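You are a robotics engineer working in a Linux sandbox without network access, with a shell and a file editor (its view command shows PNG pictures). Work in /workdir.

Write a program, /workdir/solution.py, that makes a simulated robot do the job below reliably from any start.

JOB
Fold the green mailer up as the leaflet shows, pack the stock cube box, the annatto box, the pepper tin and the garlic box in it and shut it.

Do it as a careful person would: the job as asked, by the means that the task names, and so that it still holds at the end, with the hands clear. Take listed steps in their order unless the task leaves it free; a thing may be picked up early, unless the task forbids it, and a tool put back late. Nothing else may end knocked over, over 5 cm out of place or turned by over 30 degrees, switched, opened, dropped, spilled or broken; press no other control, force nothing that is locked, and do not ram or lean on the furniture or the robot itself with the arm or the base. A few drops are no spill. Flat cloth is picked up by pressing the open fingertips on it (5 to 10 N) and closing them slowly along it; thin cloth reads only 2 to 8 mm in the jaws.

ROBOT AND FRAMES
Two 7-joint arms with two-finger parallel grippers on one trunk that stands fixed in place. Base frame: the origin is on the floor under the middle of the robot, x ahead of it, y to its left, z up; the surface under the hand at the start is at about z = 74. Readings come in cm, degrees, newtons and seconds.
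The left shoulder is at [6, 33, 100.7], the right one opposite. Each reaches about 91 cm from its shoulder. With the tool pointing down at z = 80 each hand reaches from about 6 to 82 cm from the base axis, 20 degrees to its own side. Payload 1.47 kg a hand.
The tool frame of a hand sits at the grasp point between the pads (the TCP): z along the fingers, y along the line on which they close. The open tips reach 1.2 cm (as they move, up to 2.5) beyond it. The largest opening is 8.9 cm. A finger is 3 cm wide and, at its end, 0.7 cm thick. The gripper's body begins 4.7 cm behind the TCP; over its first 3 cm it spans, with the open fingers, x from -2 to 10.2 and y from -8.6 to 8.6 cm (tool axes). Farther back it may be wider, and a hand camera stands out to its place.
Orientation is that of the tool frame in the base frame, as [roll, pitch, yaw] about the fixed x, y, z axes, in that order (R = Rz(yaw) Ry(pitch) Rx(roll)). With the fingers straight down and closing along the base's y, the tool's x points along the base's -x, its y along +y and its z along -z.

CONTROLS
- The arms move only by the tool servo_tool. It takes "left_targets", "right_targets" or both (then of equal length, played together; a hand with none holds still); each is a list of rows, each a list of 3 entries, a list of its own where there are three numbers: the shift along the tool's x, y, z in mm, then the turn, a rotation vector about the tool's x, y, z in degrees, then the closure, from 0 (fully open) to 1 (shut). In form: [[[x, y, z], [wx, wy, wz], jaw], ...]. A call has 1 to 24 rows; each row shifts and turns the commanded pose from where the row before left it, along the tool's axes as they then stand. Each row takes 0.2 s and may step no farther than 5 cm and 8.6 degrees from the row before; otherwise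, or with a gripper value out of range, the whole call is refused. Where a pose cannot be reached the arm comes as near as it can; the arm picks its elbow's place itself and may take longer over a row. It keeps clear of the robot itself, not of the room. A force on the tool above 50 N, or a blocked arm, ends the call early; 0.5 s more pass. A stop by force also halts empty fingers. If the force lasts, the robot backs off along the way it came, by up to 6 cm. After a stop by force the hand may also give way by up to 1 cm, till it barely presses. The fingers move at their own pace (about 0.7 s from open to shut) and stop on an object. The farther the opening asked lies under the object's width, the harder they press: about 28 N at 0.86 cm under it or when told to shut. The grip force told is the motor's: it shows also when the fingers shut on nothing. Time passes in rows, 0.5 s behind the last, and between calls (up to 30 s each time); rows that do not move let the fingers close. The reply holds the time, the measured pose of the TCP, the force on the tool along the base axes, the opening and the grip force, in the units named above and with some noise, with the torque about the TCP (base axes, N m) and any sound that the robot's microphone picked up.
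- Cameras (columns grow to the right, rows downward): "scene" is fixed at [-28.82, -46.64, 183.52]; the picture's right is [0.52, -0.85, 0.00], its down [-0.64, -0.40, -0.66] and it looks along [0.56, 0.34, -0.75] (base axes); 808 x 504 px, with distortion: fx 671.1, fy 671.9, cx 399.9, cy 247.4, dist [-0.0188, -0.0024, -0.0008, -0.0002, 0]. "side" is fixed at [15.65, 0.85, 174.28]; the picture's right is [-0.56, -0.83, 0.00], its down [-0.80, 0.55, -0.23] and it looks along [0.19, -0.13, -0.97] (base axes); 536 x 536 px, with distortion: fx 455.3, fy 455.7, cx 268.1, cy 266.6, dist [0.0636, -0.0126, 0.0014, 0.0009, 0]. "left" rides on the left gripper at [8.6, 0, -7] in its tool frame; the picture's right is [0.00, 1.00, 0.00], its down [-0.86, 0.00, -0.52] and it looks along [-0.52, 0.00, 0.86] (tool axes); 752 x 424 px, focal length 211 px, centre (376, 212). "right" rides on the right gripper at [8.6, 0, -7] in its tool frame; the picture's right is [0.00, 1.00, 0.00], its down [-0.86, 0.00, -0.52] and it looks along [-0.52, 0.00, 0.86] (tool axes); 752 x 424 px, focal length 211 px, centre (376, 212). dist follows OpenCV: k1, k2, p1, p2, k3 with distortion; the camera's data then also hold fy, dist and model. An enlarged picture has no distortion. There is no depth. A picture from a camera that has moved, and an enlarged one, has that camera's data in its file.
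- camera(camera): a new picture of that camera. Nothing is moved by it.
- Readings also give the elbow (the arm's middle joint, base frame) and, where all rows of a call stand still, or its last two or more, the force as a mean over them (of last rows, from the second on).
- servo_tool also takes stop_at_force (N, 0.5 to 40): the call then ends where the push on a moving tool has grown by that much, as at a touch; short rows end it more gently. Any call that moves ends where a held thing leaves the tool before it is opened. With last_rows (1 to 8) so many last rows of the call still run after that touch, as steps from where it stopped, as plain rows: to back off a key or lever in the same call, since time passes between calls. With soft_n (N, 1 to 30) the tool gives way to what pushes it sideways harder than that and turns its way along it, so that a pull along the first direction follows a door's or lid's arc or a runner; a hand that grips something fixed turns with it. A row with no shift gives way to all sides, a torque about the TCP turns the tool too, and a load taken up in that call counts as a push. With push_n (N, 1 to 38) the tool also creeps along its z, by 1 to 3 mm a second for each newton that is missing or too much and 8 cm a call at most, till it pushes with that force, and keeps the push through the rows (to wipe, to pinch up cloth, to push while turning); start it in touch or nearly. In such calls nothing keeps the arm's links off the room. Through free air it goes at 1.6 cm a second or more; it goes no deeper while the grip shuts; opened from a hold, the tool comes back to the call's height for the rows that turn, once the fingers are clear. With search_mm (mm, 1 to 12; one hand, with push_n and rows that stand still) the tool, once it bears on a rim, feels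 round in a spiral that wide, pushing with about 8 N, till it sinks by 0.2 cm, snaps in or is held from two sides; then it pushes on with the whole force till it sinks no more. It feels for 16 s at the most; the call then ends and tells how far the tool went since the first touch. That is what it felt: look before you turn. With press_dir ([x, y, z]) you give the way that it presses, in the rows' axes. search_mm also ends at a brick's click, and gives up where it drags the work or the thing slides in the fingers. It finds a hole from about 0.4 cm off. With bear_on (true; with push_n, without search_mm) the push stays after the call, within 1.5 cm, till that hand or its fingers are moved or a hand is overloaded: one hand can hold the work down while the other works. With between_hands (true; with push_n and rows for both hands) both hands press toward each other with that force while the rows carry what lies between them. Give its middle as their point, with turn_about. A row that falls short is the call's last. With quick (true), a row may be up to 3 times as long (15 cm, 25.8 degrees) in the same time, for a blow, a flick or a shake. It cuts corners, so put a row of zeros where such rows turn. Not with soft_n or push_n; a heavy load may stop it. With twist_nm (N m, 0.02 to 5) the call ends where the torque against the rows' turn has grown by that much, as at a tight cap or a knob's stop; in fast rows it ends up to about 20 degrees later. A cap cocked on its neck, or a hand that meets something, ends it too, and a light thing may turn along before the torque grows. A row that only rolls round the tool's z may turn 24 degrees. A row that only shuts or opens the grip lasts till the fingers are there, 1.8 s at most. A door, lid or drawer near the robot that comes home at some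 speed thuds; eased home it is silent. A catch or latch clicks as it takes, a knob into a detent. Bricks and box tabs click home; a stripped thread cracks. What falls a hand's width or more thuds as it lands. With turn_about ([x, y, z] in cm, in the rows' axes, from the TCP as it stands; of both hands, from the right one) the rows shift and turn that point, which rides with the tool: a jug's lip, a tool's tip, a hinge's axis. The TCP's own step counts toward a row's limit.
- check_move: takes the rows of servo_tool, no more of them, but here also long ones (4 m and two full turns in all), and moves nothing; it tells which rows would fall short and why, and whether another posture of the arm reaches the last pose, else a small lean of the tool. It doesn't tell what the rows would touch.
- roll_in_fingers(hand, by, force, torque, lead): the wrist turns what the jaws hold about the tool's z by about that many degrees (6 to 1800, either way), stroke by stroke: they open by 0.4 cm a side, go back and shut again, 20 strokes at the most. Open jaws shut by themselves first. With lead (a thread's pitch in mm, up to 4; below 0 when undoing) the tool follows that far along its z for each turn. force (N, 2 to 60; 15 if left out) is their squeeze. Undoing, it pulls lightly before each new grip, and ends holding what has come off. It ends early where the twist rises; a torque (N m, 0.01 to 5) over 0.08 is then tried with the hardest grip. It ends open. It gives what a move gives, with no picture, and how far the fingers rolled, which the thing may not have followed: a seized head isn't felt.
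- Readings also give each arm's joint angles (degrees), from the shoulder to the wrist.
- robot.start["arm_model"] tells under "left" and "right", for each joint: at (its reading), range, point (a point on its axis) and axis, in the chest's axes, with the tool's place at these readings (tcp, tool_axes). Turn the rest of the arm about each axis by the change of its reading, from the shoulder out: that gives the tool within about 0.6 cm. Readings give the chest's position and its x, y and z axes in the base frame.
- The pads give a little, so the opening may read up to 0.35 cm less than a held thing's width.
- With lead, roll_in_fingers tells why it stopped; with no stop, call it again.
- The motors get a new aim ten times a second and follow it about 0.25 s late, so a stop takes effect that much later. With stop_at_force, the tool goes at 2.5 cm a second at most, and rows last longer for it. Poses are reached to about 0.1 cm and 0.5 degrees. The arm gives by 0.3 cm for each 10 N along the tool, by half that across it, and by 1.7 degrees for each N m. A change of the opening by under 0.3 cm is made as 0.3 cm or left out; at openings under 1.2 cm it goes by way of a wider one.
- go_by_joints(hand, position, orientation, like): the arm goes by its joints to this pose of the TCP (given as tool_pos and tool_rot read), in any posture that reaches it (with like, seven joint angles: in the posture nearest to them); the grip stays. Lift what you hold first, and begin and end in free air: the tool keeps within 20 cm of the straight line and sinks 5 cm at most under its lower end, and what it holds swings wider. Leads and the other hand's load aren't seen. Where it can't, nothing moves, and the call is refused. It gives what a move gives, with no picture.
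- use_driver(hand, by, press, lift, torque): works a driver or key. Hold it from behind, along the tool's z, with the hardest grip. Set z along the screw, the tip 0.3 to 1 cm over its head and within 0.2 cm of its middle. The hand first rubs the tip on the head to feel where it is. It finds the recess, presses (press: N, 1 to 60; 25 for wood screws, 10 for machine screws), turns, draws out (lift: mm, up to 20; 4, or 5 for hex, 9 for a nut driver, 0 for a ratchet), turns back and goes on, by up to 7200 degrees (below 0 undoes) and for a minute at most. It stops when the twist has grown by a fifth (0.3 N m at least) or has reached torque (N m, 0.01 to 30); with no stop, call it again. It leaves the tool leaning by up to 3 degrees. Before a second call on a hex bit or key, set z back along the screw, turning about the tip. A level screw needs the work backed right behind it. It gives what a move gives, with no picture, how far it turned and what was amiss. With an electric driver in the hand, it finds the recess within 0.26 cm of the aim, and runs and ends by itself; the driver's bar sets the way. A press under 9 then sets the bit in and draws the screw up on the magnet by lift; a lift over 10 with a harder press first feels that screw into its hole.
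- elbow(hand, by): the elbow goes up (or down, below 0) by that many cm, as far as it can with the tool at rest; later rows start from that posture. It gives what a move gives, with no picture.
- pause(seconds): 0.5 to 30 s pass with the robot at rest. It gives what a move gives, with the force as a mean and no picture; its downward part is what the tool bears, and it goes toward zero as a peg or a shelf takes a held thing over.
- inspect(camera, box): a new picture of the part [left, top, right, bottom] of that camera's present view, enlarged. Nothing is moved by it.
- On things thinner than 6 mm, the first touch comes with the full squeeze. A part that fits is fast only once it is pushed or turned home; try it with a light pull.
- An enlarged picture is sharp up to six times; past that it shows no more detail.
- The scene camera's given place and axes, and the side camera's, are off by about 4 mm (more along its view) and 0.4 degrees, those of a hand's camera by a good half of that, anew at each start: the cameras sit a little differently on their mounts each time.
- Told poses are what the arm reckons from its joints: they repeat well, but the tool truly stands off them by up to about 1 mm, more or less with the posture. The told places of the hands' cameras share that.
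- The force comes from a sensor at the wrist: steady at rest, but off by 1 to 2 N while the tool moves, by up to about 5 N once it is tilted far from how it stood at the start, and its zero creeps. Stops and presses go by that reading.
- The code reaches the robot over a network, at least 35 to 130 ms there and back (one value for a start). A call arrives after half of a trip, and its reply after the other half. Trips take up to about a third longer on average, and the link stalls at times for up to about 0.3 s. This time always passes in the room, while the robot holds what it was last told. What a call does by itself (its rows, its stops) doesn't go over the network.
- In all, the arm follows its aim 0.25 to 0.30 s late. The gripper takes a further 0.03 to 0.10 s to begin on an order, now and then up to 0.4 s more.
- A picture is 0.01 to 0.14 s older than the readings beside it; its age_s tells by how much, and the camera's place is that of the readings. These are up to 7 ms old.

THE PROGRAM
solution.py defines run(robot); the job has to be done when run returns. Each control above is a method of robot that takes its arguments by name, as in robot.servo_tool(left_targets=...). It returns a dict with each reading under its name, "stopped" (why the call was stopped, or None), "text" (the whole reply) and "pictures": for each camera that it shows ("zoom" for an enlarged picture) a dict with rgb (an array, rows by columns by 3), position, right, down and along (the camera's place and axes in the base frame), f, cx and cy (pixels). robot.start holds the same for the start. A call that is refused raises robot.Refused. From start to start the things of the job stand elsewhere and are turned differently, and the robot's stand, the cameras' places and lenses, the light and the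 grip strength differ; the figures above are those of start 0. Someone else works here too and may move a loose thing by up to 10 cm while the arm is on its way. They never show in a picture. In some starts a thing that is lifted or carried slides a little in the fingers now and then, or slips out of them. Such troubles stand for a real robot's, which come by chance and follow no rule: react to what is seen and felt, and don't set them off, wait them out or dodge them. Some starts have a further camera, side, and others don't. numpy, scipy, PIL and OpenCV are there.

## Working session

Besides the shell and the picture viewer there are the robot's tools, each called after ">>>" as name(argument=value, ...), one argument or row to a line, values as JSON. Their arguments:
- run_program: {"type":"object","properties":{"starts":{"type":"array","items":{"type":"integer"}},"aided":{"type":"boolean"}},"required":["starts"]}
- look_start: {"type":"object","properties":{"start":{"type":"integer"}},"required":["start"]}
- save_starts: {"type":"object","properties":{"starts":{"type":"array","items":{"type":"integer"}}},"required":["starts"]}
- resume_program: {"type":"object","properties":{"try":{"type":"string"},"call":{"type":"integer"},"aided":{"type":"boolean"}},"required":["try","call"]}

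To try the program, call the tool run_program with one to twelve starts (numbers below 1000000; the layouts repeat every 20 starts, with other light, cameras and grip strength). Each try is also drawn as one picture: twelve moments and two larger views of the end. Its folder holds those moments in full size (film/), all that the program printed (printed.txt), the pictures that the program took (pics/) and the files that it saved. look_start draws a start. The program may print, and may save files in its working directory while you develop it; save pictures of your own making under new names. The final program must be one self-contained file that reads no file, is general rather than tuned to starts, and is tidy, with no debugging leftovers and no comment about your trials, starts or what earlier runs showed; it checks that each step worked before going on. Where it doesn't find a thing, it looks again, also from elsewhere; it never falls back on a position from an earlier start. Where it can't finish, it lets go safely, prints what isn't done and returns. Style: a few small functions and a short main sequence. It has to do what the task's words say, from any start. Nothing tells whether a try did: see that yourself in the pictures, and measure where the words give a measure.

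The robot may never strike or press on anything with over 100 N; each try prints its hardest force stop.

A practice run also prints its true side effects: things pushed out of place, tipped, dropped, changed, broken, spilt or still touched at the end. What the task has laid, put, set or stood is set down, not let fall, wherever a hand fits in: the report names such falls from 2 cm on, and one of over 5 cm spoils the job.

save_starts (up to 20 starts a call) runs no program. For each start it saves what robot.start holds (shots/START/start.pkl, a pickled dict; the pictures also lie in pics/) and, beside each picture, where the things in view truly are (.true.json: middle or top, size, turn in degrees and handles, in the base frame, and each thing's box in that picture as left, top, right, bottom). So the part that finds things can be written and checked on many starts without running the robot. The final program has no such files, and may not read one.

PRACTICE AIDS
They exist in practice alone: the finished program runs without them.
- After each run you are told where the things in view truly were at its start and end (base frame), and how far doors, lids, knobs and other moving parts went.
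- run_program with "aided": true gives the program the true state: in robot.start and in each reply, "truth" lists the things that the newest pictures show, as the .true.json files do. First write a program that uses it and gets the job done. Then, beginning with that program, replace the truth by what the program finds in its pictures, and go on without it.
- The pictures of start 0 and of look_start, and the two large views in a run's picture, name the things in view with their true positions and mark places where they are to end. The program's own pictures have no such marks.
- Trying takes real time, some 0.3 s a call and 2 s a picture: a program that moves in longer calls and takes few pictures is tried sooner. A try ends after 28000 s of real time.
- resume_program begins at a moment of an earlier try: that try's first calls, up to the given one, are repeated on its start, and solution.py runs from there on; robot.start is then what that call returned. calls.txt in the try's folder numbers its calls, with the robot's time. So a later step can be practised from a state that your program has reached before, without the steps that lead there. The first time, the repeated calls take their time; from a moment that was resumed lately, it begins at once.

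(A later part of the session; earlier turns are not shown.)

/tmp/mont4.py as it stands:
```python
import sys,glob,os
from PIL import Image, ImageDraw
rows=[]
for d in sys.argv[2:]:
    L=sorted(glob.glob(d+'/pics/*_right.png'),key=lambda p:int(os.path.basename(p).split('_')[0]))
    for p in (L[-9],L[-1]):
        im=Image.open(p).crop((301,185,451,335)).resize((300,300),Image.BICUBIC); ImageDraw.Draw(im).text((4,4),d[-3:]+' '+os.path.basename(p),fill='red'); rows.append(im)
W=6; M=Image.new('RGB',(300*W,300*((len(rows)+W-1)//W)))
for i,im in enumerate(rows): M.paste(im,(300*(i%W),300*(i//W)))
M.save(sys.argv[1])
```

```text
truly, parts that move: green mailer left back ear turns from 90 (shut) to 0 (open) degrees: 0 at the start, -9.5 to 154.7 on the way, 89.5 at the end; green mailer left lid wing turns from 90 (shut) to 0 (open) degrees: 0 at the start, 0 to 158.8 on the way, 94.1 at the end; green mailer back wall turns from 90 (shut) to 0 (open) degrees: -0 at the start, -0.1 to 145.7 on the way, 91.3 at the end; green mailer lid turns from 90 (shut) to 0 (open) degrees: -0 at the start, -6.8 to 90.3 on the way, 90.3 at the end; green mailer left outer wall turns from 90 (shut) to 0 (open) degrees: -0 at the start, -0 to 90.6 on the way, 89.6 at the end; green mailer left wall top turns from 90 (shut) to 0 (open) degrees: 0 at the start, 0 to 87.8 on the way, 80.4 at the end; green mailer left inner wall turns from 90 (shut) to 0 (open) degrees: 0 at the start, 0 to 109.2 on the way, 98.8 at the end; green mailer tuck flap turns from 90 (shut) to 0 (open) degrees: -0 at the start, -0 to 126.6 on the way, 89.3 at the end
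The mailer is folded, packed and shut.

start 153: the program ran to its end; ended at 1404 s after 658 calls; force stops 0; side effects: none; picture: runs/081_start153/film.png
truly, at the start (base frame, cm): green mailer middle [40.0, 17.2, 74.1], turned -57.0 degrees; stock cube box middle [37.3, -14.8, 75.8], turned -102.0 degrees; green mailer inside top [40.3, 17.4, 74.3], turned -57.0 degrees; annatto box middle [44.3, -15.9, 75.8], turned -109.0 degrees; pepper tin middle [50.8, -18.5, 75.8], turned -103.0 degrees; garlic box middle [57.8, -19.6, 75.8], turned -107.0 degrees; green mailer back wall middle [47.0, 21.8, 74.1], turned to -0.0 degrees (shut 90.0, open 0.0); green mailer lid middle [53.8, 26.2, 74.1], turned to -0.0 degrees (shut 90.0, open 0.0); green mailer right back ear middle [53.0, 12.2, 74.1], turned to 0.0 degrees (shut 90.0, open 0.0); green mailer left back ear middle [40.6, 31.2, 74.1], turned to 0.0 degrees (shut 90.0, open 0.0); green mailer right lid wing middle [59.5, 17.6, 74.1], turned to 0.0 degrees (shut 90.0, open 0.0); green mailer left lid wing middle [48.2, 34.9, 74.1], turned to 0.0 degrees (shut 90.0, open 0.0); green mailer tuck flap middle [60.3, 30.5, 74.1], turned to -0.0 degrees (shut 90.0, open 0.0); seasoning board middle [48.2, -17.4, 75.6], turned -105.0 degrees; green mailer right outer wall middle [46.7, 7.0, 74.1], turned to -0.0 degrees (shut 90.0, open 0.0); green mailer left outer wall middle [33.3, 27.5, 74.1], turned to -0.0 degrees (shut 90.0, open 0.0)
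truly, at the end (base frame, cm): green mailer middle [43.6, 19.3, 74.1], turned -71.0 degrees; stock cube box middle [43.5, 22.2, 75.1], turned 19.0 degrees; green mailer inside top [44.0, 19.4, 74.3], turned -71.0 degrees; annatto box middle [45.6, 16.5, 75.1], turned 19.0 degrees; pepper tin middle [45.1, 16.5, 76.8], turned 20.0 degrees; garlic box middle [42.4, 22.0, 76.8], turned 20.0 degrees; green mailer left wall top middle [40.7, 27.9, 80.0], turned to 82.7 degrees (shut 90.0, open 0.0); green mailer right wall top middle [46.5, 10.8, 80.0], turned to 82.7 degrees (shut 90.0, open 0.0); green mailer left front ear middle [37.8, 26.9, 77.0], turned to 89.5 degrees (shut 90.0, open 0.0); green mailer left lid wing middle [41.1, 26.9, 77.7], turned to 94.6 degrees (shut 90.0, open 0.0); green mailer left outer wall middle [40.6, 28.2, 77.1], turned to 89.6 degrees (shut 90.0, open 0.0); green mailer left inner wall middle [40.9, 27.5, 77.2], turned to 96.5 degrees (shut 90.0, open 0.0); green mailer right front ear middle [43.6, 9.8, 77.0], turned to 89.5 degrees (shut 90.0, open 0.0); green mailer left back ear middle [43.5, 28.8, 76.9], turned to 89.5 degrees (shut 90.0, open 0.0); green mailer right lid wing middle [46.2, 11.7, 77.7], turned to 93.5 degrees (shut 90.0, open 0.0); green mailer right outer wall middle [46.6, 10.5, 77.1], turned to 89.6 degrees (shut 90.0, open 0.0)
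truly, parts that move: green mailer back wall turns from 90 (shut) to 0 (open) degrees: -0 at the start, -0.1 to 145.4 on the way, 91.3 at the end; green mailer lid turns from 90 (shut) to 0 (open) degrees: -0 at the start, -7.1 to 89.7 on the way, 89.7 at the end; green mailer right back ear turns from 90 (shut) to 0 (open) degrees: 0 at the start, -21.4 to 152.7 on the way, 89.5 at the end; green mailer left back ear turns from 90 (shut) to 0 (open) degrees: 0 at the start, -9.3 to 152.3 on the way, 89.5 at the end; green mailer right lid wing turns from 90 (shut) to 0 (open) degrees: 0 at the start, -1.2 to 157.6 on the way, 93.5 at the end; green mailer left lid wing turns from 90 (shut) to 0 (open) degrees: 0 at the start, 0 to 159.4 on the way, 94.6 at the end; green mailer tuck flap turns from 90 (shut) to 0 (open) degrees: -0 at the start, -0 to 127.1 on the way, 89.9 at the end; green mailer right outer wall turns from 90 (shut) to 0 (open) degrees: -0 at the start, -0 to 90.4 on the way, 89.6 at the end
The mailer is folded, packed and shut.

start 154: the program ran to its end; ended at 1452 s after 720 calls; force stops 2, the hardest at 53 N; side effects: none; picture: runs/081_start154/film.png
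truly, at the start (base frame, cm): green mailer middle [31.1, 28.2, 74.1], turned -87.0 degrees; stock cube box middle [60.0, -3.4, 75.8], turned 100.0 degrees; green mailer inside top [31.5, 28.2, 74.3], turned -87.0 degrees; annatto box middle [53.1, -5.0, 75.8], turned 93.0 degrees; pepper tin middle [46.1, -5.1, 75.8], turned 99.0 degrees; garlic box middle [39.2, -6.8, 75.8], turned 95.0 degrees; seasoning board middle [48.9, -5.2, 75.6], turned 97.0 degrees; green mailer left back ear middle [38.7, 40.0, 74.1], turned to 0.0 degrees (shut 90.0, open 0.0); green mailer back wall middle [39.4, 28.6, 74.1], turned to -0.0 degrees (shut 90.0, open 0.0); green mailer left lid wing middle [47.1, 39.4, 74.1], turned to 0.0 degrees (shut 90.0, open 0.0); green mailer lid middle [47.6, 29.1, 74.1], turned to -0.0 degrees (shut 90.0, open 0.0); green mailer left outer wall middle [30.5, 40.4, 74.1], turned to -0.0 degrees (shut 90.0, open 0.0); green mailer left wall top middle [30.3, 43.6, 74.1], turned to 0.0 degrees (shut 90.0, open 0.0); green mailer tuck flap middle [55.3, 29.5, 74.1], turned to -0.0 degrees (shut 90.0, open 0.0); green mailer left inner wall middle [30.1, 46.8, 74.1], turned to 0.0 degrees (shut 90.0, open 0.0); green mailer right back ear middle [39.9, 17.3, 74.1], turned to 0.0 degrees (shut 90.0, open 0.0)
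truly, at the end (base frame, cm): green mailer middle [33.6, 27.2, 74.1], turned -64.0 degrees; stock cube box middle [32.6, 29.7, 75.1], turned 26.0 degrees; green mailer inside top [34.0, 27.3, 74.3], turned -64.0 degrees; annatto box middle [35.4, 24.4, 75.1], turned -154.0 degrees; pepper tin middle [35.7, 24.5, 76.8], turned -154.0 degrees; garlic box middle [32.5, 29.6, 76.8], turned -154.0 degrees; green mailer left wall top middle [29.7, 35.2, 80.0], turned to 80.3 degrees (shut 90.0, open 0.0); green mailer right wall top middle [37.6, 19.1, 80.0], turned to 81.8 degrees (shut 90.0, open 0.0); green mailer left outer wall middle [29.5, 35.5, 77.1], turned to 89.6 degrees (shut 90.0, open 0.0); green mailer left lid wing middle [30.1, 34.4, 77.8], turned to 94.5 degrees (shut 90.0, open 0.0); green mailer left back ear middle [32.3, 36.5, 76.9], turned to 89.5 degrees (shut 90.0, open 0.0); green mailer left inner wall middle [29.8, 34.9, 77.2], turned to 98.9 degrees (shut 90.0, open 0.0); green mailer right front ear middle [34.9, 17.7, 77.0], turned to 89.5 degrees (shut 90.0, open 0.0); green mailer left front ear middle [26.9, 33.9, 77.0], turned to 89.5 degrees (shut 90.0, open 0.0); green mailer right lid wing middle [37.2, 19.9, 77.8], turned to 93.3 degrees (shut 90.0, open 0.0); green mailer right outer wall middle [37.8, 18.8, 77.1], turned to 89.6 degrees (shut 90.0, open 0.0)
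truly, parts that move: green mailer left back ear turns from 90 (shut) to 0 (open) degrees: 0 at the start, -8.7 to 157.4 on the way, 89.5 at the end; green mailer back wall turns from 90 (shut) to 0 (open) degrees: -0 at the start, -0.1 to 145.2 on the way, 91.3 at the end; green mailer left lid wing turns from 90 (shut) to 0 (open) degrees: 0 at the start, -1 to 159.5 on the way, 94.5 at the end; green mailer lid turns from 90 (shut) to 0 (open) degrees: -0 at the start, -6.9 to 89.5 on the way, 89.5 at the end; green mailer left outer wall turns from 90 (shut) to 0 (open) degrees: -0 at the start, -0.1 to 90.6 on the way, 89.6 at the end; green mailer left wall top turns from 90 (shut) to 0 (open) degrees: 0 at the start, 0 to 87.8 on the way, 80.3 at the end; green mailer tuck flap turns from 90 (shut) to 0 (open) degrees: -0 at the start, -0 to 126.5 on the way, 90.1 at the end; green mailer left inner wall turns from 90 (shut) to 0 (open) degrees: 0 at the start, 0 to 110 on the way, 98.9 at the end
Trying again: stopped in row 7 (left hand): the force on the tool passed its limit at 53 N (the readings are from after the stop); the commanded pose is now the measured one
Trying again: stopped in row 1 (left hand): the force on the tool passed its limit at 52 N (the readings are from after the stop); the commanded pose is now the measured one
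The mailer is folded, packed and shut.

start 155: the program ran to its end; ended at 1485 s after 700 calls; force stops 0; side effects: none; picture: runs/081_start155/film.png
truly, at the start (base frame, cm): green mailer middle [37.4, 13.9, 74.1], turned -102.0 degrees; stock cube box middle [43.6, -12.7, 75.8], turned -90.0 degrees; green mailer inside top [37.8, 13.8, 74.3], turned -102.0 degrees; annatto box middle [50.6, -12.3, 75.8], turned -97.0 degrees; pepper tin middle [57.5, -13.5, 75.8], turned -91.0 degrees; garlic box middle [64.6, -13.0, 75.8], turned -95.0 degrees; seasoning board middle [54.8, -12.9, 75.6], turned -93.0 degrees; green mailer left outer wall middle [40.0, 25.9, 74.1], turned to -0.0 degrees (shut 90.0, open 0.0); green mailer left back ear middle [47.8, 23.3, 74.1], turned to 0.0 degrees (shut 90.0, open 0.0); green mailer right inner wall middle [33.6, -4.3, 74.1], turned to 0.0 degrees (shut 90.0, open 0.0); green mailer left wall top middle [40.6, 29.1, 74.1], turned to 0.0 degrees (shut 90.0, open 0.0); green mailer back wall middle [45.6, 12.2, 74.1], turned to -0.0 degrees (shut 90.0, open 0.0); green mailer right back ear middle [43.1, 1.1, 74.1], turned to 0.0 degrees (shut 90.0, open 0.0); green mailer right wall top middle [34.2, -1.2, 74.1], turned to 0.0 degrees (shut 90.0, open 0.0); green mailer left front ear middle [31.8, 26.7, 74.1], turned to -0.0 degrees (shut 90.0, open 0.0); green mailer left inner wall middle [41.3, 32.2, 74.1], turned to 0.0 degrees (shut 90.0, open 0.0)
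truly, at the end (base frame, cm): green mailer middle [40.0, 23.1, 74.1], turned -70.0 degrees; stock cube box middle [39.8, 25.8, 75.1], turned 21.0 degrees; green mailer inside top [40.4, 23.2, 74.3], turned -70.0 degrees; annatto box middle [41.9, 20.3, 75.1], turned 21.0 degrees; pepper tin middle [42.0, 20.4, 76.8], turned 20.0 degrees; garlic box middle [39.2, 25.6, 76.8], turned -160.0 degrees; green mailer left wall top middle [36.9, 31.6, 80.0], turned to 80.5 degrees (shut 90.0, open 0.0); green mailer right wall top middle [43.1, 14.6, 80.0], turned to 84.5 degrees (shut 90.0, open 0.0); green mailer left outer wall middle [36.8, 31.9, 77.1], turned to 89.6 degrees (shut 90.0, open 0.0); green mailer left lid wing middle [37.3, 30.6, 77.7], turned to 94.5 degrees (shut 90.0, open 0.0); green mailer left front ear middle [34.0, 30.5, 77.0], turned to 89.5 degrees (shut 90.0, open 0.0); green mailer left inner wall middle [37.1, 31.2, 77.2], turned to 98.7 degrees (shut 90.0, open 0.0); green mailer left back ear middle [39.7, 32.6, 76.9], turned to 89.5 degrees (shut 90.0, open 0.0); green mailer right front ear middle [40.2, 13.6, 77.0], turned to 89.5 degrees (shut 90.0, open 0.0); green mailer right outer wall middle [43.2, 14.3, 77.1], turned to 89.5 degrees (shut 90.0, open 0.0); green mailer right lid wing middle [42.8, 15.5, 77.7], turned to 93.4 degrees (shut 90.0, open 0.0)
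truly, parts that move: green mailer left outer wall turns from 90 (shut) to 0 (open) degrees: -0 at the start, -0 to 90.5 on the way, 89.6 at the end; green mailer left back ear turns from 90 (shut) to 0 (open) degrees: 0 at the start, -9 to 155.7 on the way, 89.5 at the end; green mailer right inner wall turns from 90 (shut) to 0 (open) degrees: 0 at the start, 0 to 108.4 on the way, 94.8 at the end; green mailer left wall top turns from 90 (shut) to 0 (open) degrees: 0 at the start, 0 to 90.8 on the way, 80.5 at the end; green mailer back wall turns from 90 (shut) to 0 (open) degrees: -0 at the start, -0.1 to 145.3 on the way, 91.3 at the end; green mailer right back ear turns from 90 (shut) to 0 (open) degrees: 0 at the start, -21.1 to 151.8 on the way, 89.5 at the end; green mailer right wall top turns from 90 (shut) to 0 (open) degrees: 0 at the start, -0.4 to 99.3 on the way, 84.5 at the end; green mailer left front ear turns from 90 (shut) to 0 (open) degrees: -0 at the start, -7.9 to 153.1 on the way, 89.5 at the end
The mailer is folded, packed and shut.

start 156: the program ran to its end; ended at 1436 s after 680 calls; force stops 0; side effects: none; picture: runs/081_start156/film.png
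truly, at the start (base frame, cm): green mailer middle [31.8, 21.8, 74.1], turned -91.0 degrees; stock cube box middle [33.7, -28.4, 75.8], turned -4.0 degrees; green mailer inside top [32.2, 21.8, 74.3], turned -91.0 degrees; annatto box middle [33.8, -21.4, 75.8], turned -11.0 degrees; pepper tin middle [35.5, -14.5, 75.8], turned -5.0 degrees; garlic box middle [35.6, -7.5, 75.8], turned -9.0 degrees; green mailer right lid wing middle [48.0, 11.1, 74.1], turned to 0.0 degrees (shut 90.0, open 0.0); green mailer right back ear middle [39.7, 10.3, 74.1], turned to 0.0 degrees (shut 90.0, open 0.0); green mailer back wall middle [40.1, 21.6, 74.1], turned to -0.0 degrees (shut 90.0, open 0.0); green mailer lid middle [48.2, 21.4, 74.1], turned to -0.0 degrees (shut 90.0, open 0.0); green mailer right outer wall middle [31.5, 9.6, 74.1], turned to -0.0 degrees (shut 90.0, open 0.0); green mailer tuck flap middle [56.0, 21.3, 74.1], turned to -0.0 degrees (shut 90.0, open 0.0); green mailer right wall top middle [31.4, 6.3, 74.1], turned to 0.0 degrees (shut 90.0, open 0.0); green mailer left lid wing middle [48.5, 31.8, 74.1], turned to 0.0 degrees (shut 90.0, open 0.0); seasoning board middle [34.7, -17.2, 75.6], turned -7.0 degrees; green mailer right inner wall middle [31.4, 3.1, 74.1], turned to 0.0 degrees (shut 90.0, open 0.0)
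truly, at the end (base frame, cm): green mailer middle [34.1, 24.8, 74.1], turned -67.0 degrees; stock cube box middle [33.1, 27.4, 75.1], turned -157.0 degrees; annatto box middle [35.6, 21.9, 75.1], turned 23.0 degrees; pepper tin middle [35.7, 21.9, 76.8], turned 23.0 degrees; garlic box middle [33.2, 27.5, 76.8], turned 23.0 degrees; green mailer left wall top middle [30.6, 33.1, 80.0], turned to 82.3 degrees (shut 90.0, open 0.0); green mailer right wall top middle [37.6, 16.5, 80.0], turned to 83.4 degrees (shut 90.0, open 0.0); green mailer left lid wing middle [30.9, 32.2, 77.8], turned to 94.0 degrees (shut 90.0, open 0.0); green mailer left outer wall middle [30.4, 33.4, 77.1], turned to 89.6 degrees (shut 90.0, open 0.0); green mailer left back ear middle [33.3, 34.3, 76.9], turned to 89.5 degrees (shut 90.0, open 0.0); green mailer left inner wall middle [30.7, 32.8, 77.2], turned to 97.0 degrees (shut 90.0, open 0.0); green mailer left front ear middle [27.7, 31.9, 77.0], turned to 89.5 degrees (shut 90.0, open 0.0); green mailer right lid wing middle [37.2, 17.3, 77.8], turned to 92.2 degrees (shut 90.0, open 0.0); green mailer right outer wall middle [37.7, 16.2, 77.1], turned to 89.6 degrees (shut 90.0, open 0.0); green mailer right inner wall middle [37.4, 16.9, 77.2], turned to 95.8 degrees (shut 90.0, open 0.0); green mailer right back ear middle [40.3, 17.7, 76.9], turned to 89.5 degrees (shut 90.0, open 0.0)
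truly, parts that move: green mailer right lid wing turns from 90 (shut) to 0 (open) degrees: 0 at the start, 0 to 155.5 on the way, 92.2 at the end; green mailer right back ear turns from 90 (shut) to 0 (open) degrees: 0 at the start, -24.2 to 151 on the way, 89.5 at the end; green mailer back wall turns from 90 (shut) to 0 (open) degrees: -0 at the start, -0.1 to 146.5 on the way, 91.3 at the end; green mailer lid turns from 90 (shut) to 0 (open) degrees: -0 at the start, -6.6 to 89.4 on the way, 89.4 at the end; green mailer right outer wall turns from 90 (shut) to 0 (open) degrees: -0 at the start, -0 to 90.4 on the way, 89.6 at the end; green mailer tuck flap turns from 90 (shut) to 0 (open) degrees: -0 at the start, -0 to 120.9 on the way, 90.2 at the end; green mailer right wall top turns from 90 (shut) to 0 (open) degrees: 0 at the start, -0.4 to 98.9 on the way, 83.4 at the end; green mailer left lid wing turns from 90 (shut) to 0 (open) degrees: 0 at the start, 0 to 158.3 on the way, 94 at the end
The mailer is folded, packed and shut.

start 157: the program ran to its end; ended at 1413 s after 675 calls; force stops 0; side effects: none; picture: runs/081_start157/film.png
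truly, at the start (base frame, cm): green mailer middle [32.2, -1.9, 74.1], turned -57.0 degrees; stock cube box middle [52.8, -37.5, 75.8], turned 63.0 degrees; green mailer inside top [32.6, -1.7, 74.3], turned -57.0 degrees; annatto box middle [46.3, -34.7, 75.8], turned 56.0 degrees; pepper tin middle [40.7, -30.5, 75.8], turned 62.0 degrees; garlic box middle [34.2, -27.7, 75.8], turned 58.0 degrees; seasoning board middle [42.9, -32.2, 75.6], turned 60.0 degrees; green mailer right lid wing middle [51.7, -1.7, 74.1], turned to 0.0 degrees (shut 90.0, open 0.0); green mailer lid middle [46.1, 7.0, 74.1], turned to -0.0 degrees (shut 90.0, open 0.0); green mailer back wall middle [39.2, 2.6, 74.1], turned to -0.0 degrees (shut 90.0, open 0.0); green mailer right back ear middle [45.2, -7.1, 74.1], turned to 0.0 degrees (shut 90.0, open 0.0); green mailer right inner wall middle [42.3, -17.6, 74.1], turned to 0.0 degrees (shut 90.0, open 0.0); green mailer tuck flap middle [52.6, 11.1, 74.1], turned to -0.0 degrees (shut 90.0, open 0.0); green mailer right outer wall middle [38.8, -12.2, 74.1], turned to -0.0 degrees (shut 90.0, open 0.0); green mailer left lid wing middle [40.6, 15.7, 74.1], turned to 0.0 degrees (shut 90.0, open 0.0); green mailer right wall top middle [40.6, -14.9, 74.1], turned to 0.0 degrees (shut 90.0, open 0.0)
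truly, at the end (base frame, cm): green mailer middle [34.7, 7.4, 74.1], turned -84.0 degrees; stock cube box middle [34.7, 10.3, 75.1], turned 6.0 degrees; green mailer inside top [35.1, 7.5, 74.3], turned -84.0 degrees; annatto box middle [35.3, 4.4, 75.1], turned -174.0 degrees; pepper tin middle [36.1, 4.5, 76.8], turned -174.0 degrees; garlic box middle [34.8, 10.3, 76.8], turned -174.0 degrees; green mailer left wall top middle [33.8, 16.4, 80.0], turned to 81.8 degrees (shut 90.0, open 0.0); green mailer left lid wing middle [33.9, 15.4, 77.8], turned to 94.2 degrees (shut 90.0, open 0.0); green mailer left outer wall middle [33.7, 16.7, 77.1], turned to 89.6 degrees (shut 90.0, open 0.0); green mailer right wall top middle [35.7, -1.5, 80.0], turned to 84.3 degrees (shut 90.0, open 0.0); green mailer left inner wall middle [33.8, 16.0, 77.2], turned to 97.4 degrees (shut 90.0, open 0.0); green mailer left front ear middle [30.7, 16.1, 77.0], turned to 89.5 degrees (shut 90.0, open 0.0); green mailer left back ear middle [36.7, 16.7, 76.9], turned to 89.5 degrees (shut 90.0, open 0.0); green mailer right front ear middle [32.6, -1.9, 77.0], turned to 89.5 degrees (shut 90.0, open 0.0); green mailer right lid wing middle [35.6, -0.6, 77.8], turned to 92.4 degrees (shut 90.0, open 0.0); green mailer right outer wall middle [35.7, -1.9, 77.1], turned to 89.5 degrees (shut 90.0, open 0.0)
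truly, parts that move: green mailer right lid wing turns from 90 (shut) to 0 (open) degrees: 0 at the start, 0 to 156 on the way, 92.4 at the end; green mailer lid turns from 90 (shut) to 0 (open) degrees: -0 at the start, -6.8 to 89.4 on the way, 89.4 at the end; green mailer back wall turns from 90 (shut) to 0 (open) degrees: -0 at the start, -0.1 to 146.5 on the way, 91.3 at the end; green mailer right back ear turns from 90 (shut) to 0 (open) degrees: 0 at the start, -24.5 to 151.7 on the way, 89.5 at the end; green mailer right inner wall turns from 90 (shut) to 0 (open) degrees: 0 at the start, 0 to 107 on the way, 95 at the end; green mailer tuck flap turns from 90 (shut) to 0 (open) degrees: -0 at the start, -0 to 122.1 on the way, 90.2 at the end; green mailer right outer wall turns from 90 (shut) to 0 (open) degrees: -0 at the start, -0 to 90.4 on the way, 89.5 at the end; green mailer left lid wing turns from 90 (shut) to 0 (open) degrees: 0 at the start, 0 to 159 on the way, 94.2 at the end
The mailer is folded, packed and shut.

start 158: the program ran to its end; ended at 1404 s after 658 calls; force stops 0; side effects: none; picture: runs/081_start158/film.png
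truly, at the start (base frame, cm): green mailer middle [43.1, 26.3, 74.1], turned -78.0 degrees; stock cube box middle [72.2, -16.3, 75.8], turned 96.0 degrees; green mailer inside top [43.5, 26.4, 74.3], turned -78.0 degrees; annatto box middle [65.2, -17.4, 75.8], turned 89.0 degrees; pepper tin middle [58.2, -16.9, 75.8], turned 95.0 degrees; garlic box middle [51.2, -18.0, 75.8], turned 91.0 degrees; green mailer front wall middle [35.0, 24.6, 74.1], turned to 0.0 degrees (shut 90.0, open 0.0); green mailer right outer wall middle [45.6, 14.3, 74.1], turned to -0.0 degrees (shut 90.0, open 0.0); green mailer right front ear middle [37.4, 13.5, 74.1], turned to -0.0 degrees (shut 90.0, open 0.0); green mailer right wall top middle [46.2, 11.1, 74.1], turned to 0.0 degrees (shut 90.0, open 0.0); seasoning board middle [61.0, -17.2, 75.6], turned 93.0 degrees; green mailer back wall middle [51.2, 28.0, 74.1], turned to -0.0 degrees (shut 90.0, open 0.0); green mailer right back ear middle [53.4, 16.9, 74.1], turned to 0.0 degrees (shut 90.0, open 0.0); green mailer right inner wall middle [46.9, 8.0, 74.1], turned to 0.0 degrees (shut 90.0, open 0.0); green mailer left front ear middle [32.7, 35.7, 74.1], turned to -0.0 degrees (shut 90.0, open 0.0); green mailer left outer wall middle [40.5, 38.3, 74.1], turned to -0.0 degrees (shut 90.0, open 0.0)
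truly, at the end (base frame, cm): green mailer middle [43.8, 21.6, 74.1], turned -72.0 degrees; stock cube box middle [42.8, 24.3, 75.1], turned 19.0 degrees; green mailer inside top [44.2, 21.7, 74.3], turned -72.0 degrees; annatto box middle [44.1, 18.3, 75.1], turned -161.0 degrees; pepper tin middle [44.9, 18.6, 76.8], turned -161.0 degrees; garlic box middle [42.6, 24.2, 76.8], turned -162.0 degrees; green mailer left wall top middle [41.1, 30.2, 80.0], turned to 80.4 degrees (shut 90.0, open 0.0); green mailer right wall top middle [46.6, 13.0, 80.0], turned to 82.0 degrees (shut 90.0, open 0.0); green mailer left front ear middle [38.2, 29.2, 77.0], turned to 89.5 degrees (shut 90.0, open 0.0); green mailer left lid wing middle [41.4, 29.3, 77.8], turned to 93.9 degrees (shut 90.0, open 0.0); green mailer left outer wall middle [41.0, 30.5, 77.1], turned to 89.6 degrees (shut 90.0, open 0.0); green mailer left inner wall middle [41.2, 29.8, 77.2], turned to 98.8 degrees (shut 90.0, open 0.0); green mailer right front ear middle [43.6, 12.1, 77.0], turned to 89.5 degrees (shut 90.0, open 0.0); green mailer left back ear middle [43.9, 31.1, 76.9], turned to 89.5 degrees (shut 90.0, open 0.0); green mailer right lid wing middle [46.3, 13.8, 77.8], turned to 91.4 degrees (shut 90.0, open 0.0); green mailer right outer wall middle [46.7, 12.7, 77.1], turned to 89.6 degrees (shut 90.0, open 0.0)
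truly, parts that move: green mailer front wall turns from 90 (shut) to 0 (open) degrees: 0 at the start, 0 to 140.1 on the way, 89.1 at the end; green mailer right outer wall turns from 90 (shut) to 0 (open) degrees: -0 at the start, -0 to 90.4 on the way, 89.6 at the end; green mailer right front ear turns from 90 (shut) to 0 (open) degrees: -0 at the start, -7.7 to 153.8 on the way, 89.5 at the end; green mailer right wall top turns from 90 (shut) to 0 (open) degrees: 0 at the start, -0.4 to 99.2 on the way, 82 at the end; green mailer back wall turns from 90 (shut) to 0 (open) degrees: -0 at the start, -0.1 to 145.7 on the way, 91.3 at the end; green mailer right back ear turns from 90 (shut) to 0 (open) degrees: 0 at the start, -22.1 to 149.9 on the way, 89.5 at the end; green mailer right inner wall turns from 90 (shut) to 0 (open) degrees: 0 at the start, 0 to 108.5 on the way, 97.2 at the end; green mailer left front ear turns from 90 (shut) to 0 (open) degrees: -0 at the start, -7.7 to 155 on the way, 89.5 at the end
The mailer is folded, packed and shut.

start 159: the program ran to its end; ended at 1451 s after 703 calls; force stops 0; side effects: none; picture: runs/081_start159/film.png
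truly, at the start (base frame, cm): green mailer middle [49.9, 24.7, 74.1], turned -103.0 degrees; stock cube box middle [48.7, -20.8, 75.8], turned -68.0 degrees; green mailer inside top [50.3, 24.7, 74.3], turned -103.0 degrees; annatto box middle [55.1, -17.8, 75.8], turned -75.0 degrees; pepper tin middle [61.9, -16.2, 75.8], turned -69.0 degrees; garlic box middle [68.3, -13.2, 75.8], turned -73.0 degrees; seasoning board middle [59.2, -16.8, 75.6], turned -71.0 degrees; green mailer right front ear middle [39.5, 15.4, 74.1], turned to -0.0 degrees (shut 90.0, open 0.0); green mailer right outer wall middle [47.3, 12.8, 74.1], turned to -0.0 degrees (shut 90.0, open 0.0); green mailer right wall top middle [46.6, 9.6, 74.1], turned to 0.0 degrees (shut 90.0, open 0.0); green mailer front wall middle [41.9, 26.6, 74.1], turned to 0.0 degrees (shut 90.0, open 0.0); green mailer right inner wall middle [45.9, 6.5, 74.1], turned to 0.0 degrees (shut 90.0, open 0.0); green mailer right back ear middle [55.4, 11.9, 74.1], turned to 0.0 degrees (shut 90.0, open 0.0); green mailer back wall middle [58.1, 22.9, 74.1], turned to -0.0 degrees (shut 90.0, open 0.0); green mailer left front ear middle [44.5, 37.6, 74.1], turned to -0.0 degrees (shut 90.0, open 0.0); green mailer left outer wall middle [52.6, 36.7, 74.1], turned to -0.0 degrees (shut 90.0, open 0.0)
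truly, at the end (base frame, cm): green mailer middle [49.7, 17.8, 74.1], turned -76.0 degrees; stock cube box middle [49.3, 20.6, 75.1], turned 16.0 degrees; annatto box middle [51.1, 14.8, 75.1], turned 14.0 degrees; pepper tin middle [51.4, 15.0, 76.8], turned 16.0 degrees; garlic box middle [49.4, 20.6, 76.8], turned 15.0 degrees; green mailer left wall top middle [47.5, 26.6, 80.0], turned to 79.6 degrees (shut 90.0, open 0.0); green mailer right wall top middle [51.9, 9.1, 80.0], turned to 82.3 degrees (shut 90.0, open 0.0); green mailer left front ear middle [44.5, 25.8, 77.0], turned to 89.5 degrees (shut 90.0, open 0.0); green mailer left lid wing middle [47.7, 25.7, 77.7], turned to 93.9 degrees (shut 90.0, open 0.0); green mailer left outer wall middle [47.4, 26.9, 77.1], turned to 89.6 degrees (shut 90.0, open 0.0); green mailer left inner wall middle [47.6, 26.2, 77.2], turned to 99.6 degrees (shut 90.0, open 0.0); green mailer right front ear middle [48.9, 8.4, 77.0], turned to 89.5 degrees (shut 90.0, open 0.0); green mailer left back ear middle [50.3, 27.3, 76.9], turned to 89.5 degrees (shut 90.0, open 0.0); green mailer right lid wing middle [51.7, 10.0, 77.7], turned to 91.6 degrees (shut 90.0, open 0.0); green mailer right outer wall middle [52.0, 8.8, 77.1], turned to 89.6 degrees (shut 90.0, open 0.0); green mailer right inner wall middle [51.8, 9.5, 77.2], turned to 96.9 degrees (shut 90.0, open 0.0)
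truly, parts that move: green mailer right front ear turns from 90 (shut) to 0 (open) degrees: -0 at the start, -7.5 to 154.2 on the way, 89.5 at the end; green mailer right outer wall turns from 90 (shut) to 0 (open) degrees: -0 at the start, -0 to 90.4 on the way, 89.6 at the end; green mailer right wall top turns from 90 (shut) to 0 (open) degrees: 0 at the start, -0.4 to 99.2 on the way, 82.3 at the end; green mailer front wall turns from 90 (shut) to 0 (open) degrees: 0 at the start, 0 to 140 on the way, 89.1 at the end; green mailer right inner wall turns from 90 (shut) to 0 (open) degrees: 0 at the start, 0 to 108.7 on the way, 96.9 at the end; green mailer right back ear turns from 90 (shut) to 0 (open) degrees: 0 at the start, -18.6 to 150.8 on the way, 89.5 at the end; green mailer back wall turns from 90 (shut) to 0 (open) degrees: -0 at the start, -0.1 to 144.4 on the way, 91.3 at the end; green mailer left front ear turns from 90 (shut) to 0 (open) degrees: -0 at the start, -7.5 to 155 on the way, 89.5 at the end
Trying again: the garlic box does not sit in the hand
Trying again: the garlic box is not where it was
The mailer is folded, packed and shut.
```

```bash
cd /workdir && md5sum solution.py my/final_080.py && wc -l solution.py && ls runs | tail -12 && python /tmp/mont4.py /tmp/m081.png runs/081_start15? ; ls runs/081_start154; cat runs/081_start154/printed.txt; grep -n "open(\|pickle\|truth\|imwrite\|\.save(" solution.py
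```

```text
afa54127d36fff171e0618a07ff5812d  solution.py
afa54127d36fff171e0618a07ff5812d  my/final_080.py
1273 solution.py
080_start148
080_start149
081_start150
081_start151
081_start152
081_start153
081_start154
081_start155
081_start156
081_start157
081_start158
081_start159
calls.txt
film
film.png
pics
printed.txt
solution.py
Trying again: stopped in row 7 (left hand): the force on the tool passed its limit at 53 N (the readings are from after the stop); the commanded pose is now the measured one
Trying again: stopped in row 1 (left hand): the force on the tool passed its limit at 52 N (the readings are from after the stop); the commanded pose is now the measured one
The mailer is folded, packed and shut.
```

```bash
cd /workdir && for d in runs/080_start14? runs/081_start15?; do echo "== $d"; cat $d/printed.txt | head -12; grep -n -i "stop\|left the tool" $d/calls.txt | grep -v -i "stop_at_force" | head -5; done; head -5 runs/081_start154/calls.txt
```

```text
== runs/080_start140
The mailer is folded, packed and shut.
== runs/080_start141
Trying again: the garlic box is not where it was
The mailer is folded, packed and shut.
== runs/080_start142
The mailer is folded, packed and shut.
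== runs/080_start143
The mailer is folded, packed and shut.
== runs/080_start144
The mailer is folded, packed and shut.
== runs/080_start145
Trying again: stopped in row 10 (right hand): the held thing left the tool; the commanded pose is now the measured one
The mailer is folded, packed and shut.
== runs/080_start146
The mailer is folded, packed and shut.
== runs/080_start147
The mailer is folded, packed and shut.
== runs/080_start148
The mailer is folded, packed and shut.
== runs/080_start149
The mailer is folded, packed and shut.
== runs/081_start150
The mailer is folded, packed and shut.
== runs/081_start151
The mailer is folded, packed and shut.
== runs/081_start152
The mailer is folded, packed and shut.
== runs/081_start153
The mailer is folded, packed and shut.
== runs/081_start154
Trying again: stopped in row 7 (left hand): the force on the tool passed its limit at 53 N (the readings are from after the stop); the commanded pose is now the measured one
Trying again: stopped in row 1 (left hand): the force on the tool passed its limit at 52 N (the readings are from after the stop); the commanded pose is now the measured one
The mailer is folded, packed and shut.
== runs/081_start155
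The mailer is folded, packed and shut.
== runs/081_start156
The mailer is folded, packed and shut.
== runs/081_start157
The mailer is folded, packed and shut.
== runs/081_start158
The mailer is folded, packed and shut.
== runs/081_start159
Trying again: the garlic box does not sit in the hand
Trying again: the garlic box is not where it was
The mailer is folded, packed and shut.
1 5.5 s go_by_joints
2 6.4 s servo_tool
3 12.5 s go_by_joints
4 13.5 s servo_tool
5 13.5 s camera
```

View /tmp/m081.png

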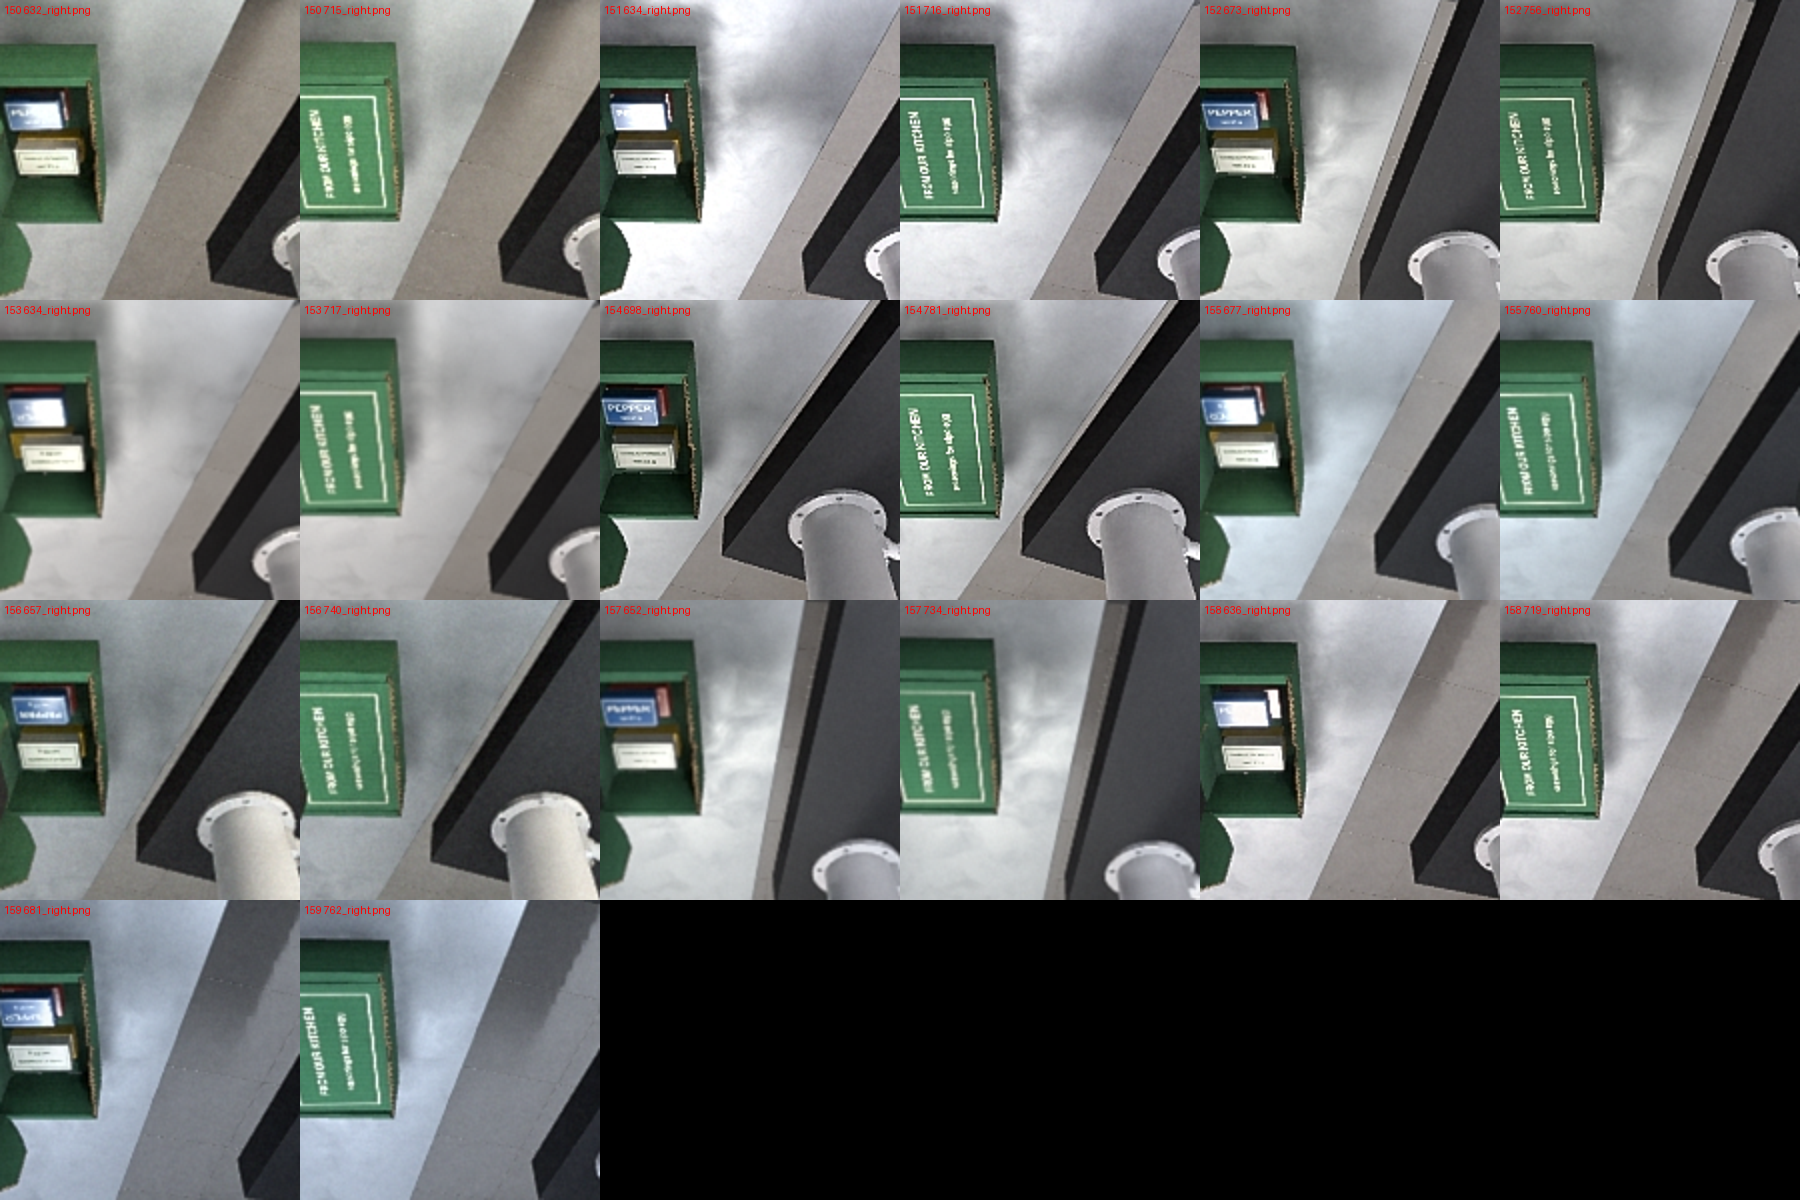

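View /workdir/runs/081_start154/film.png

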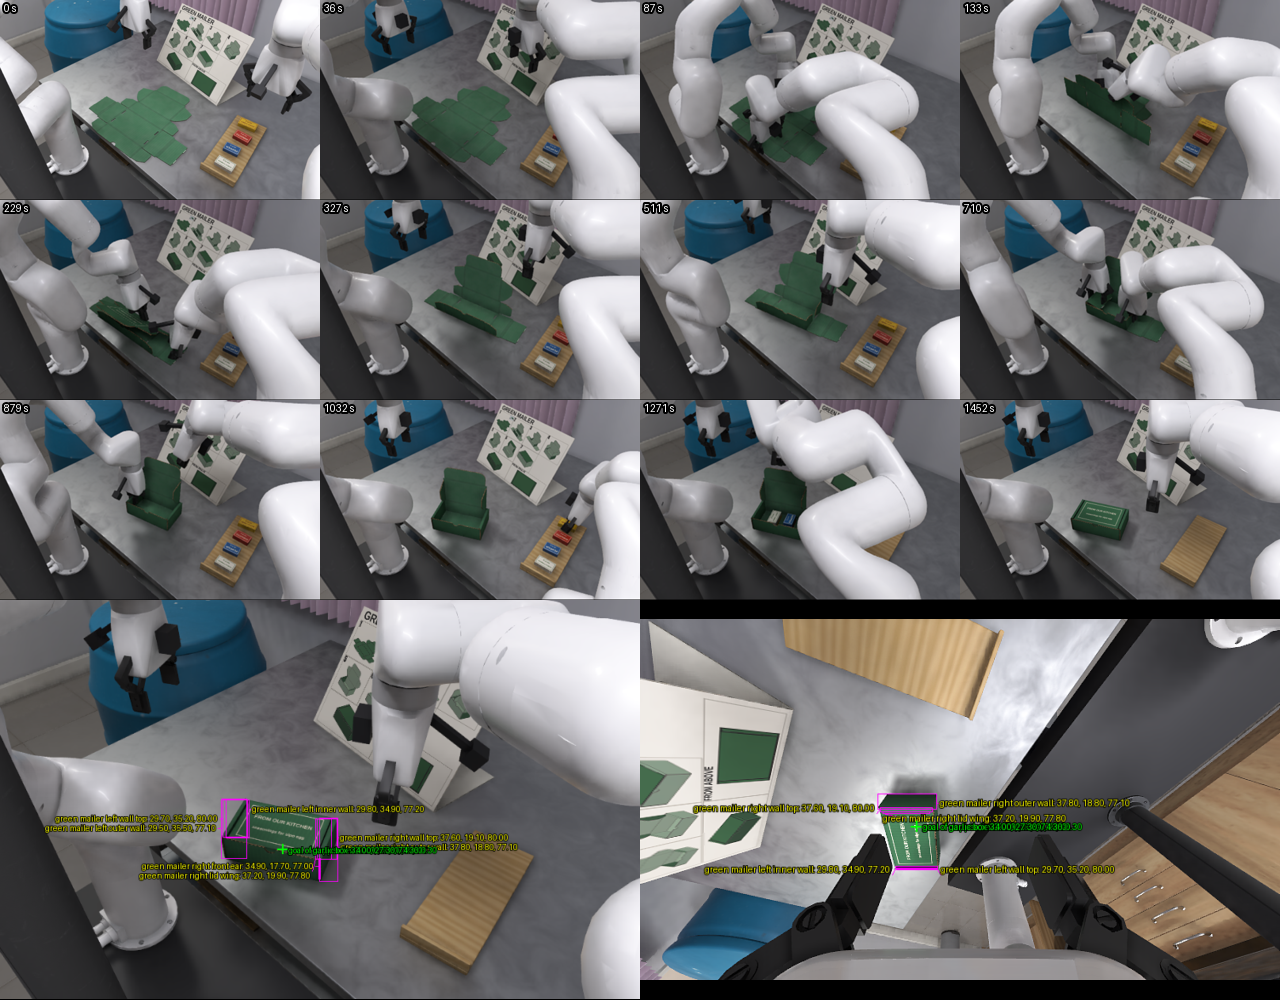

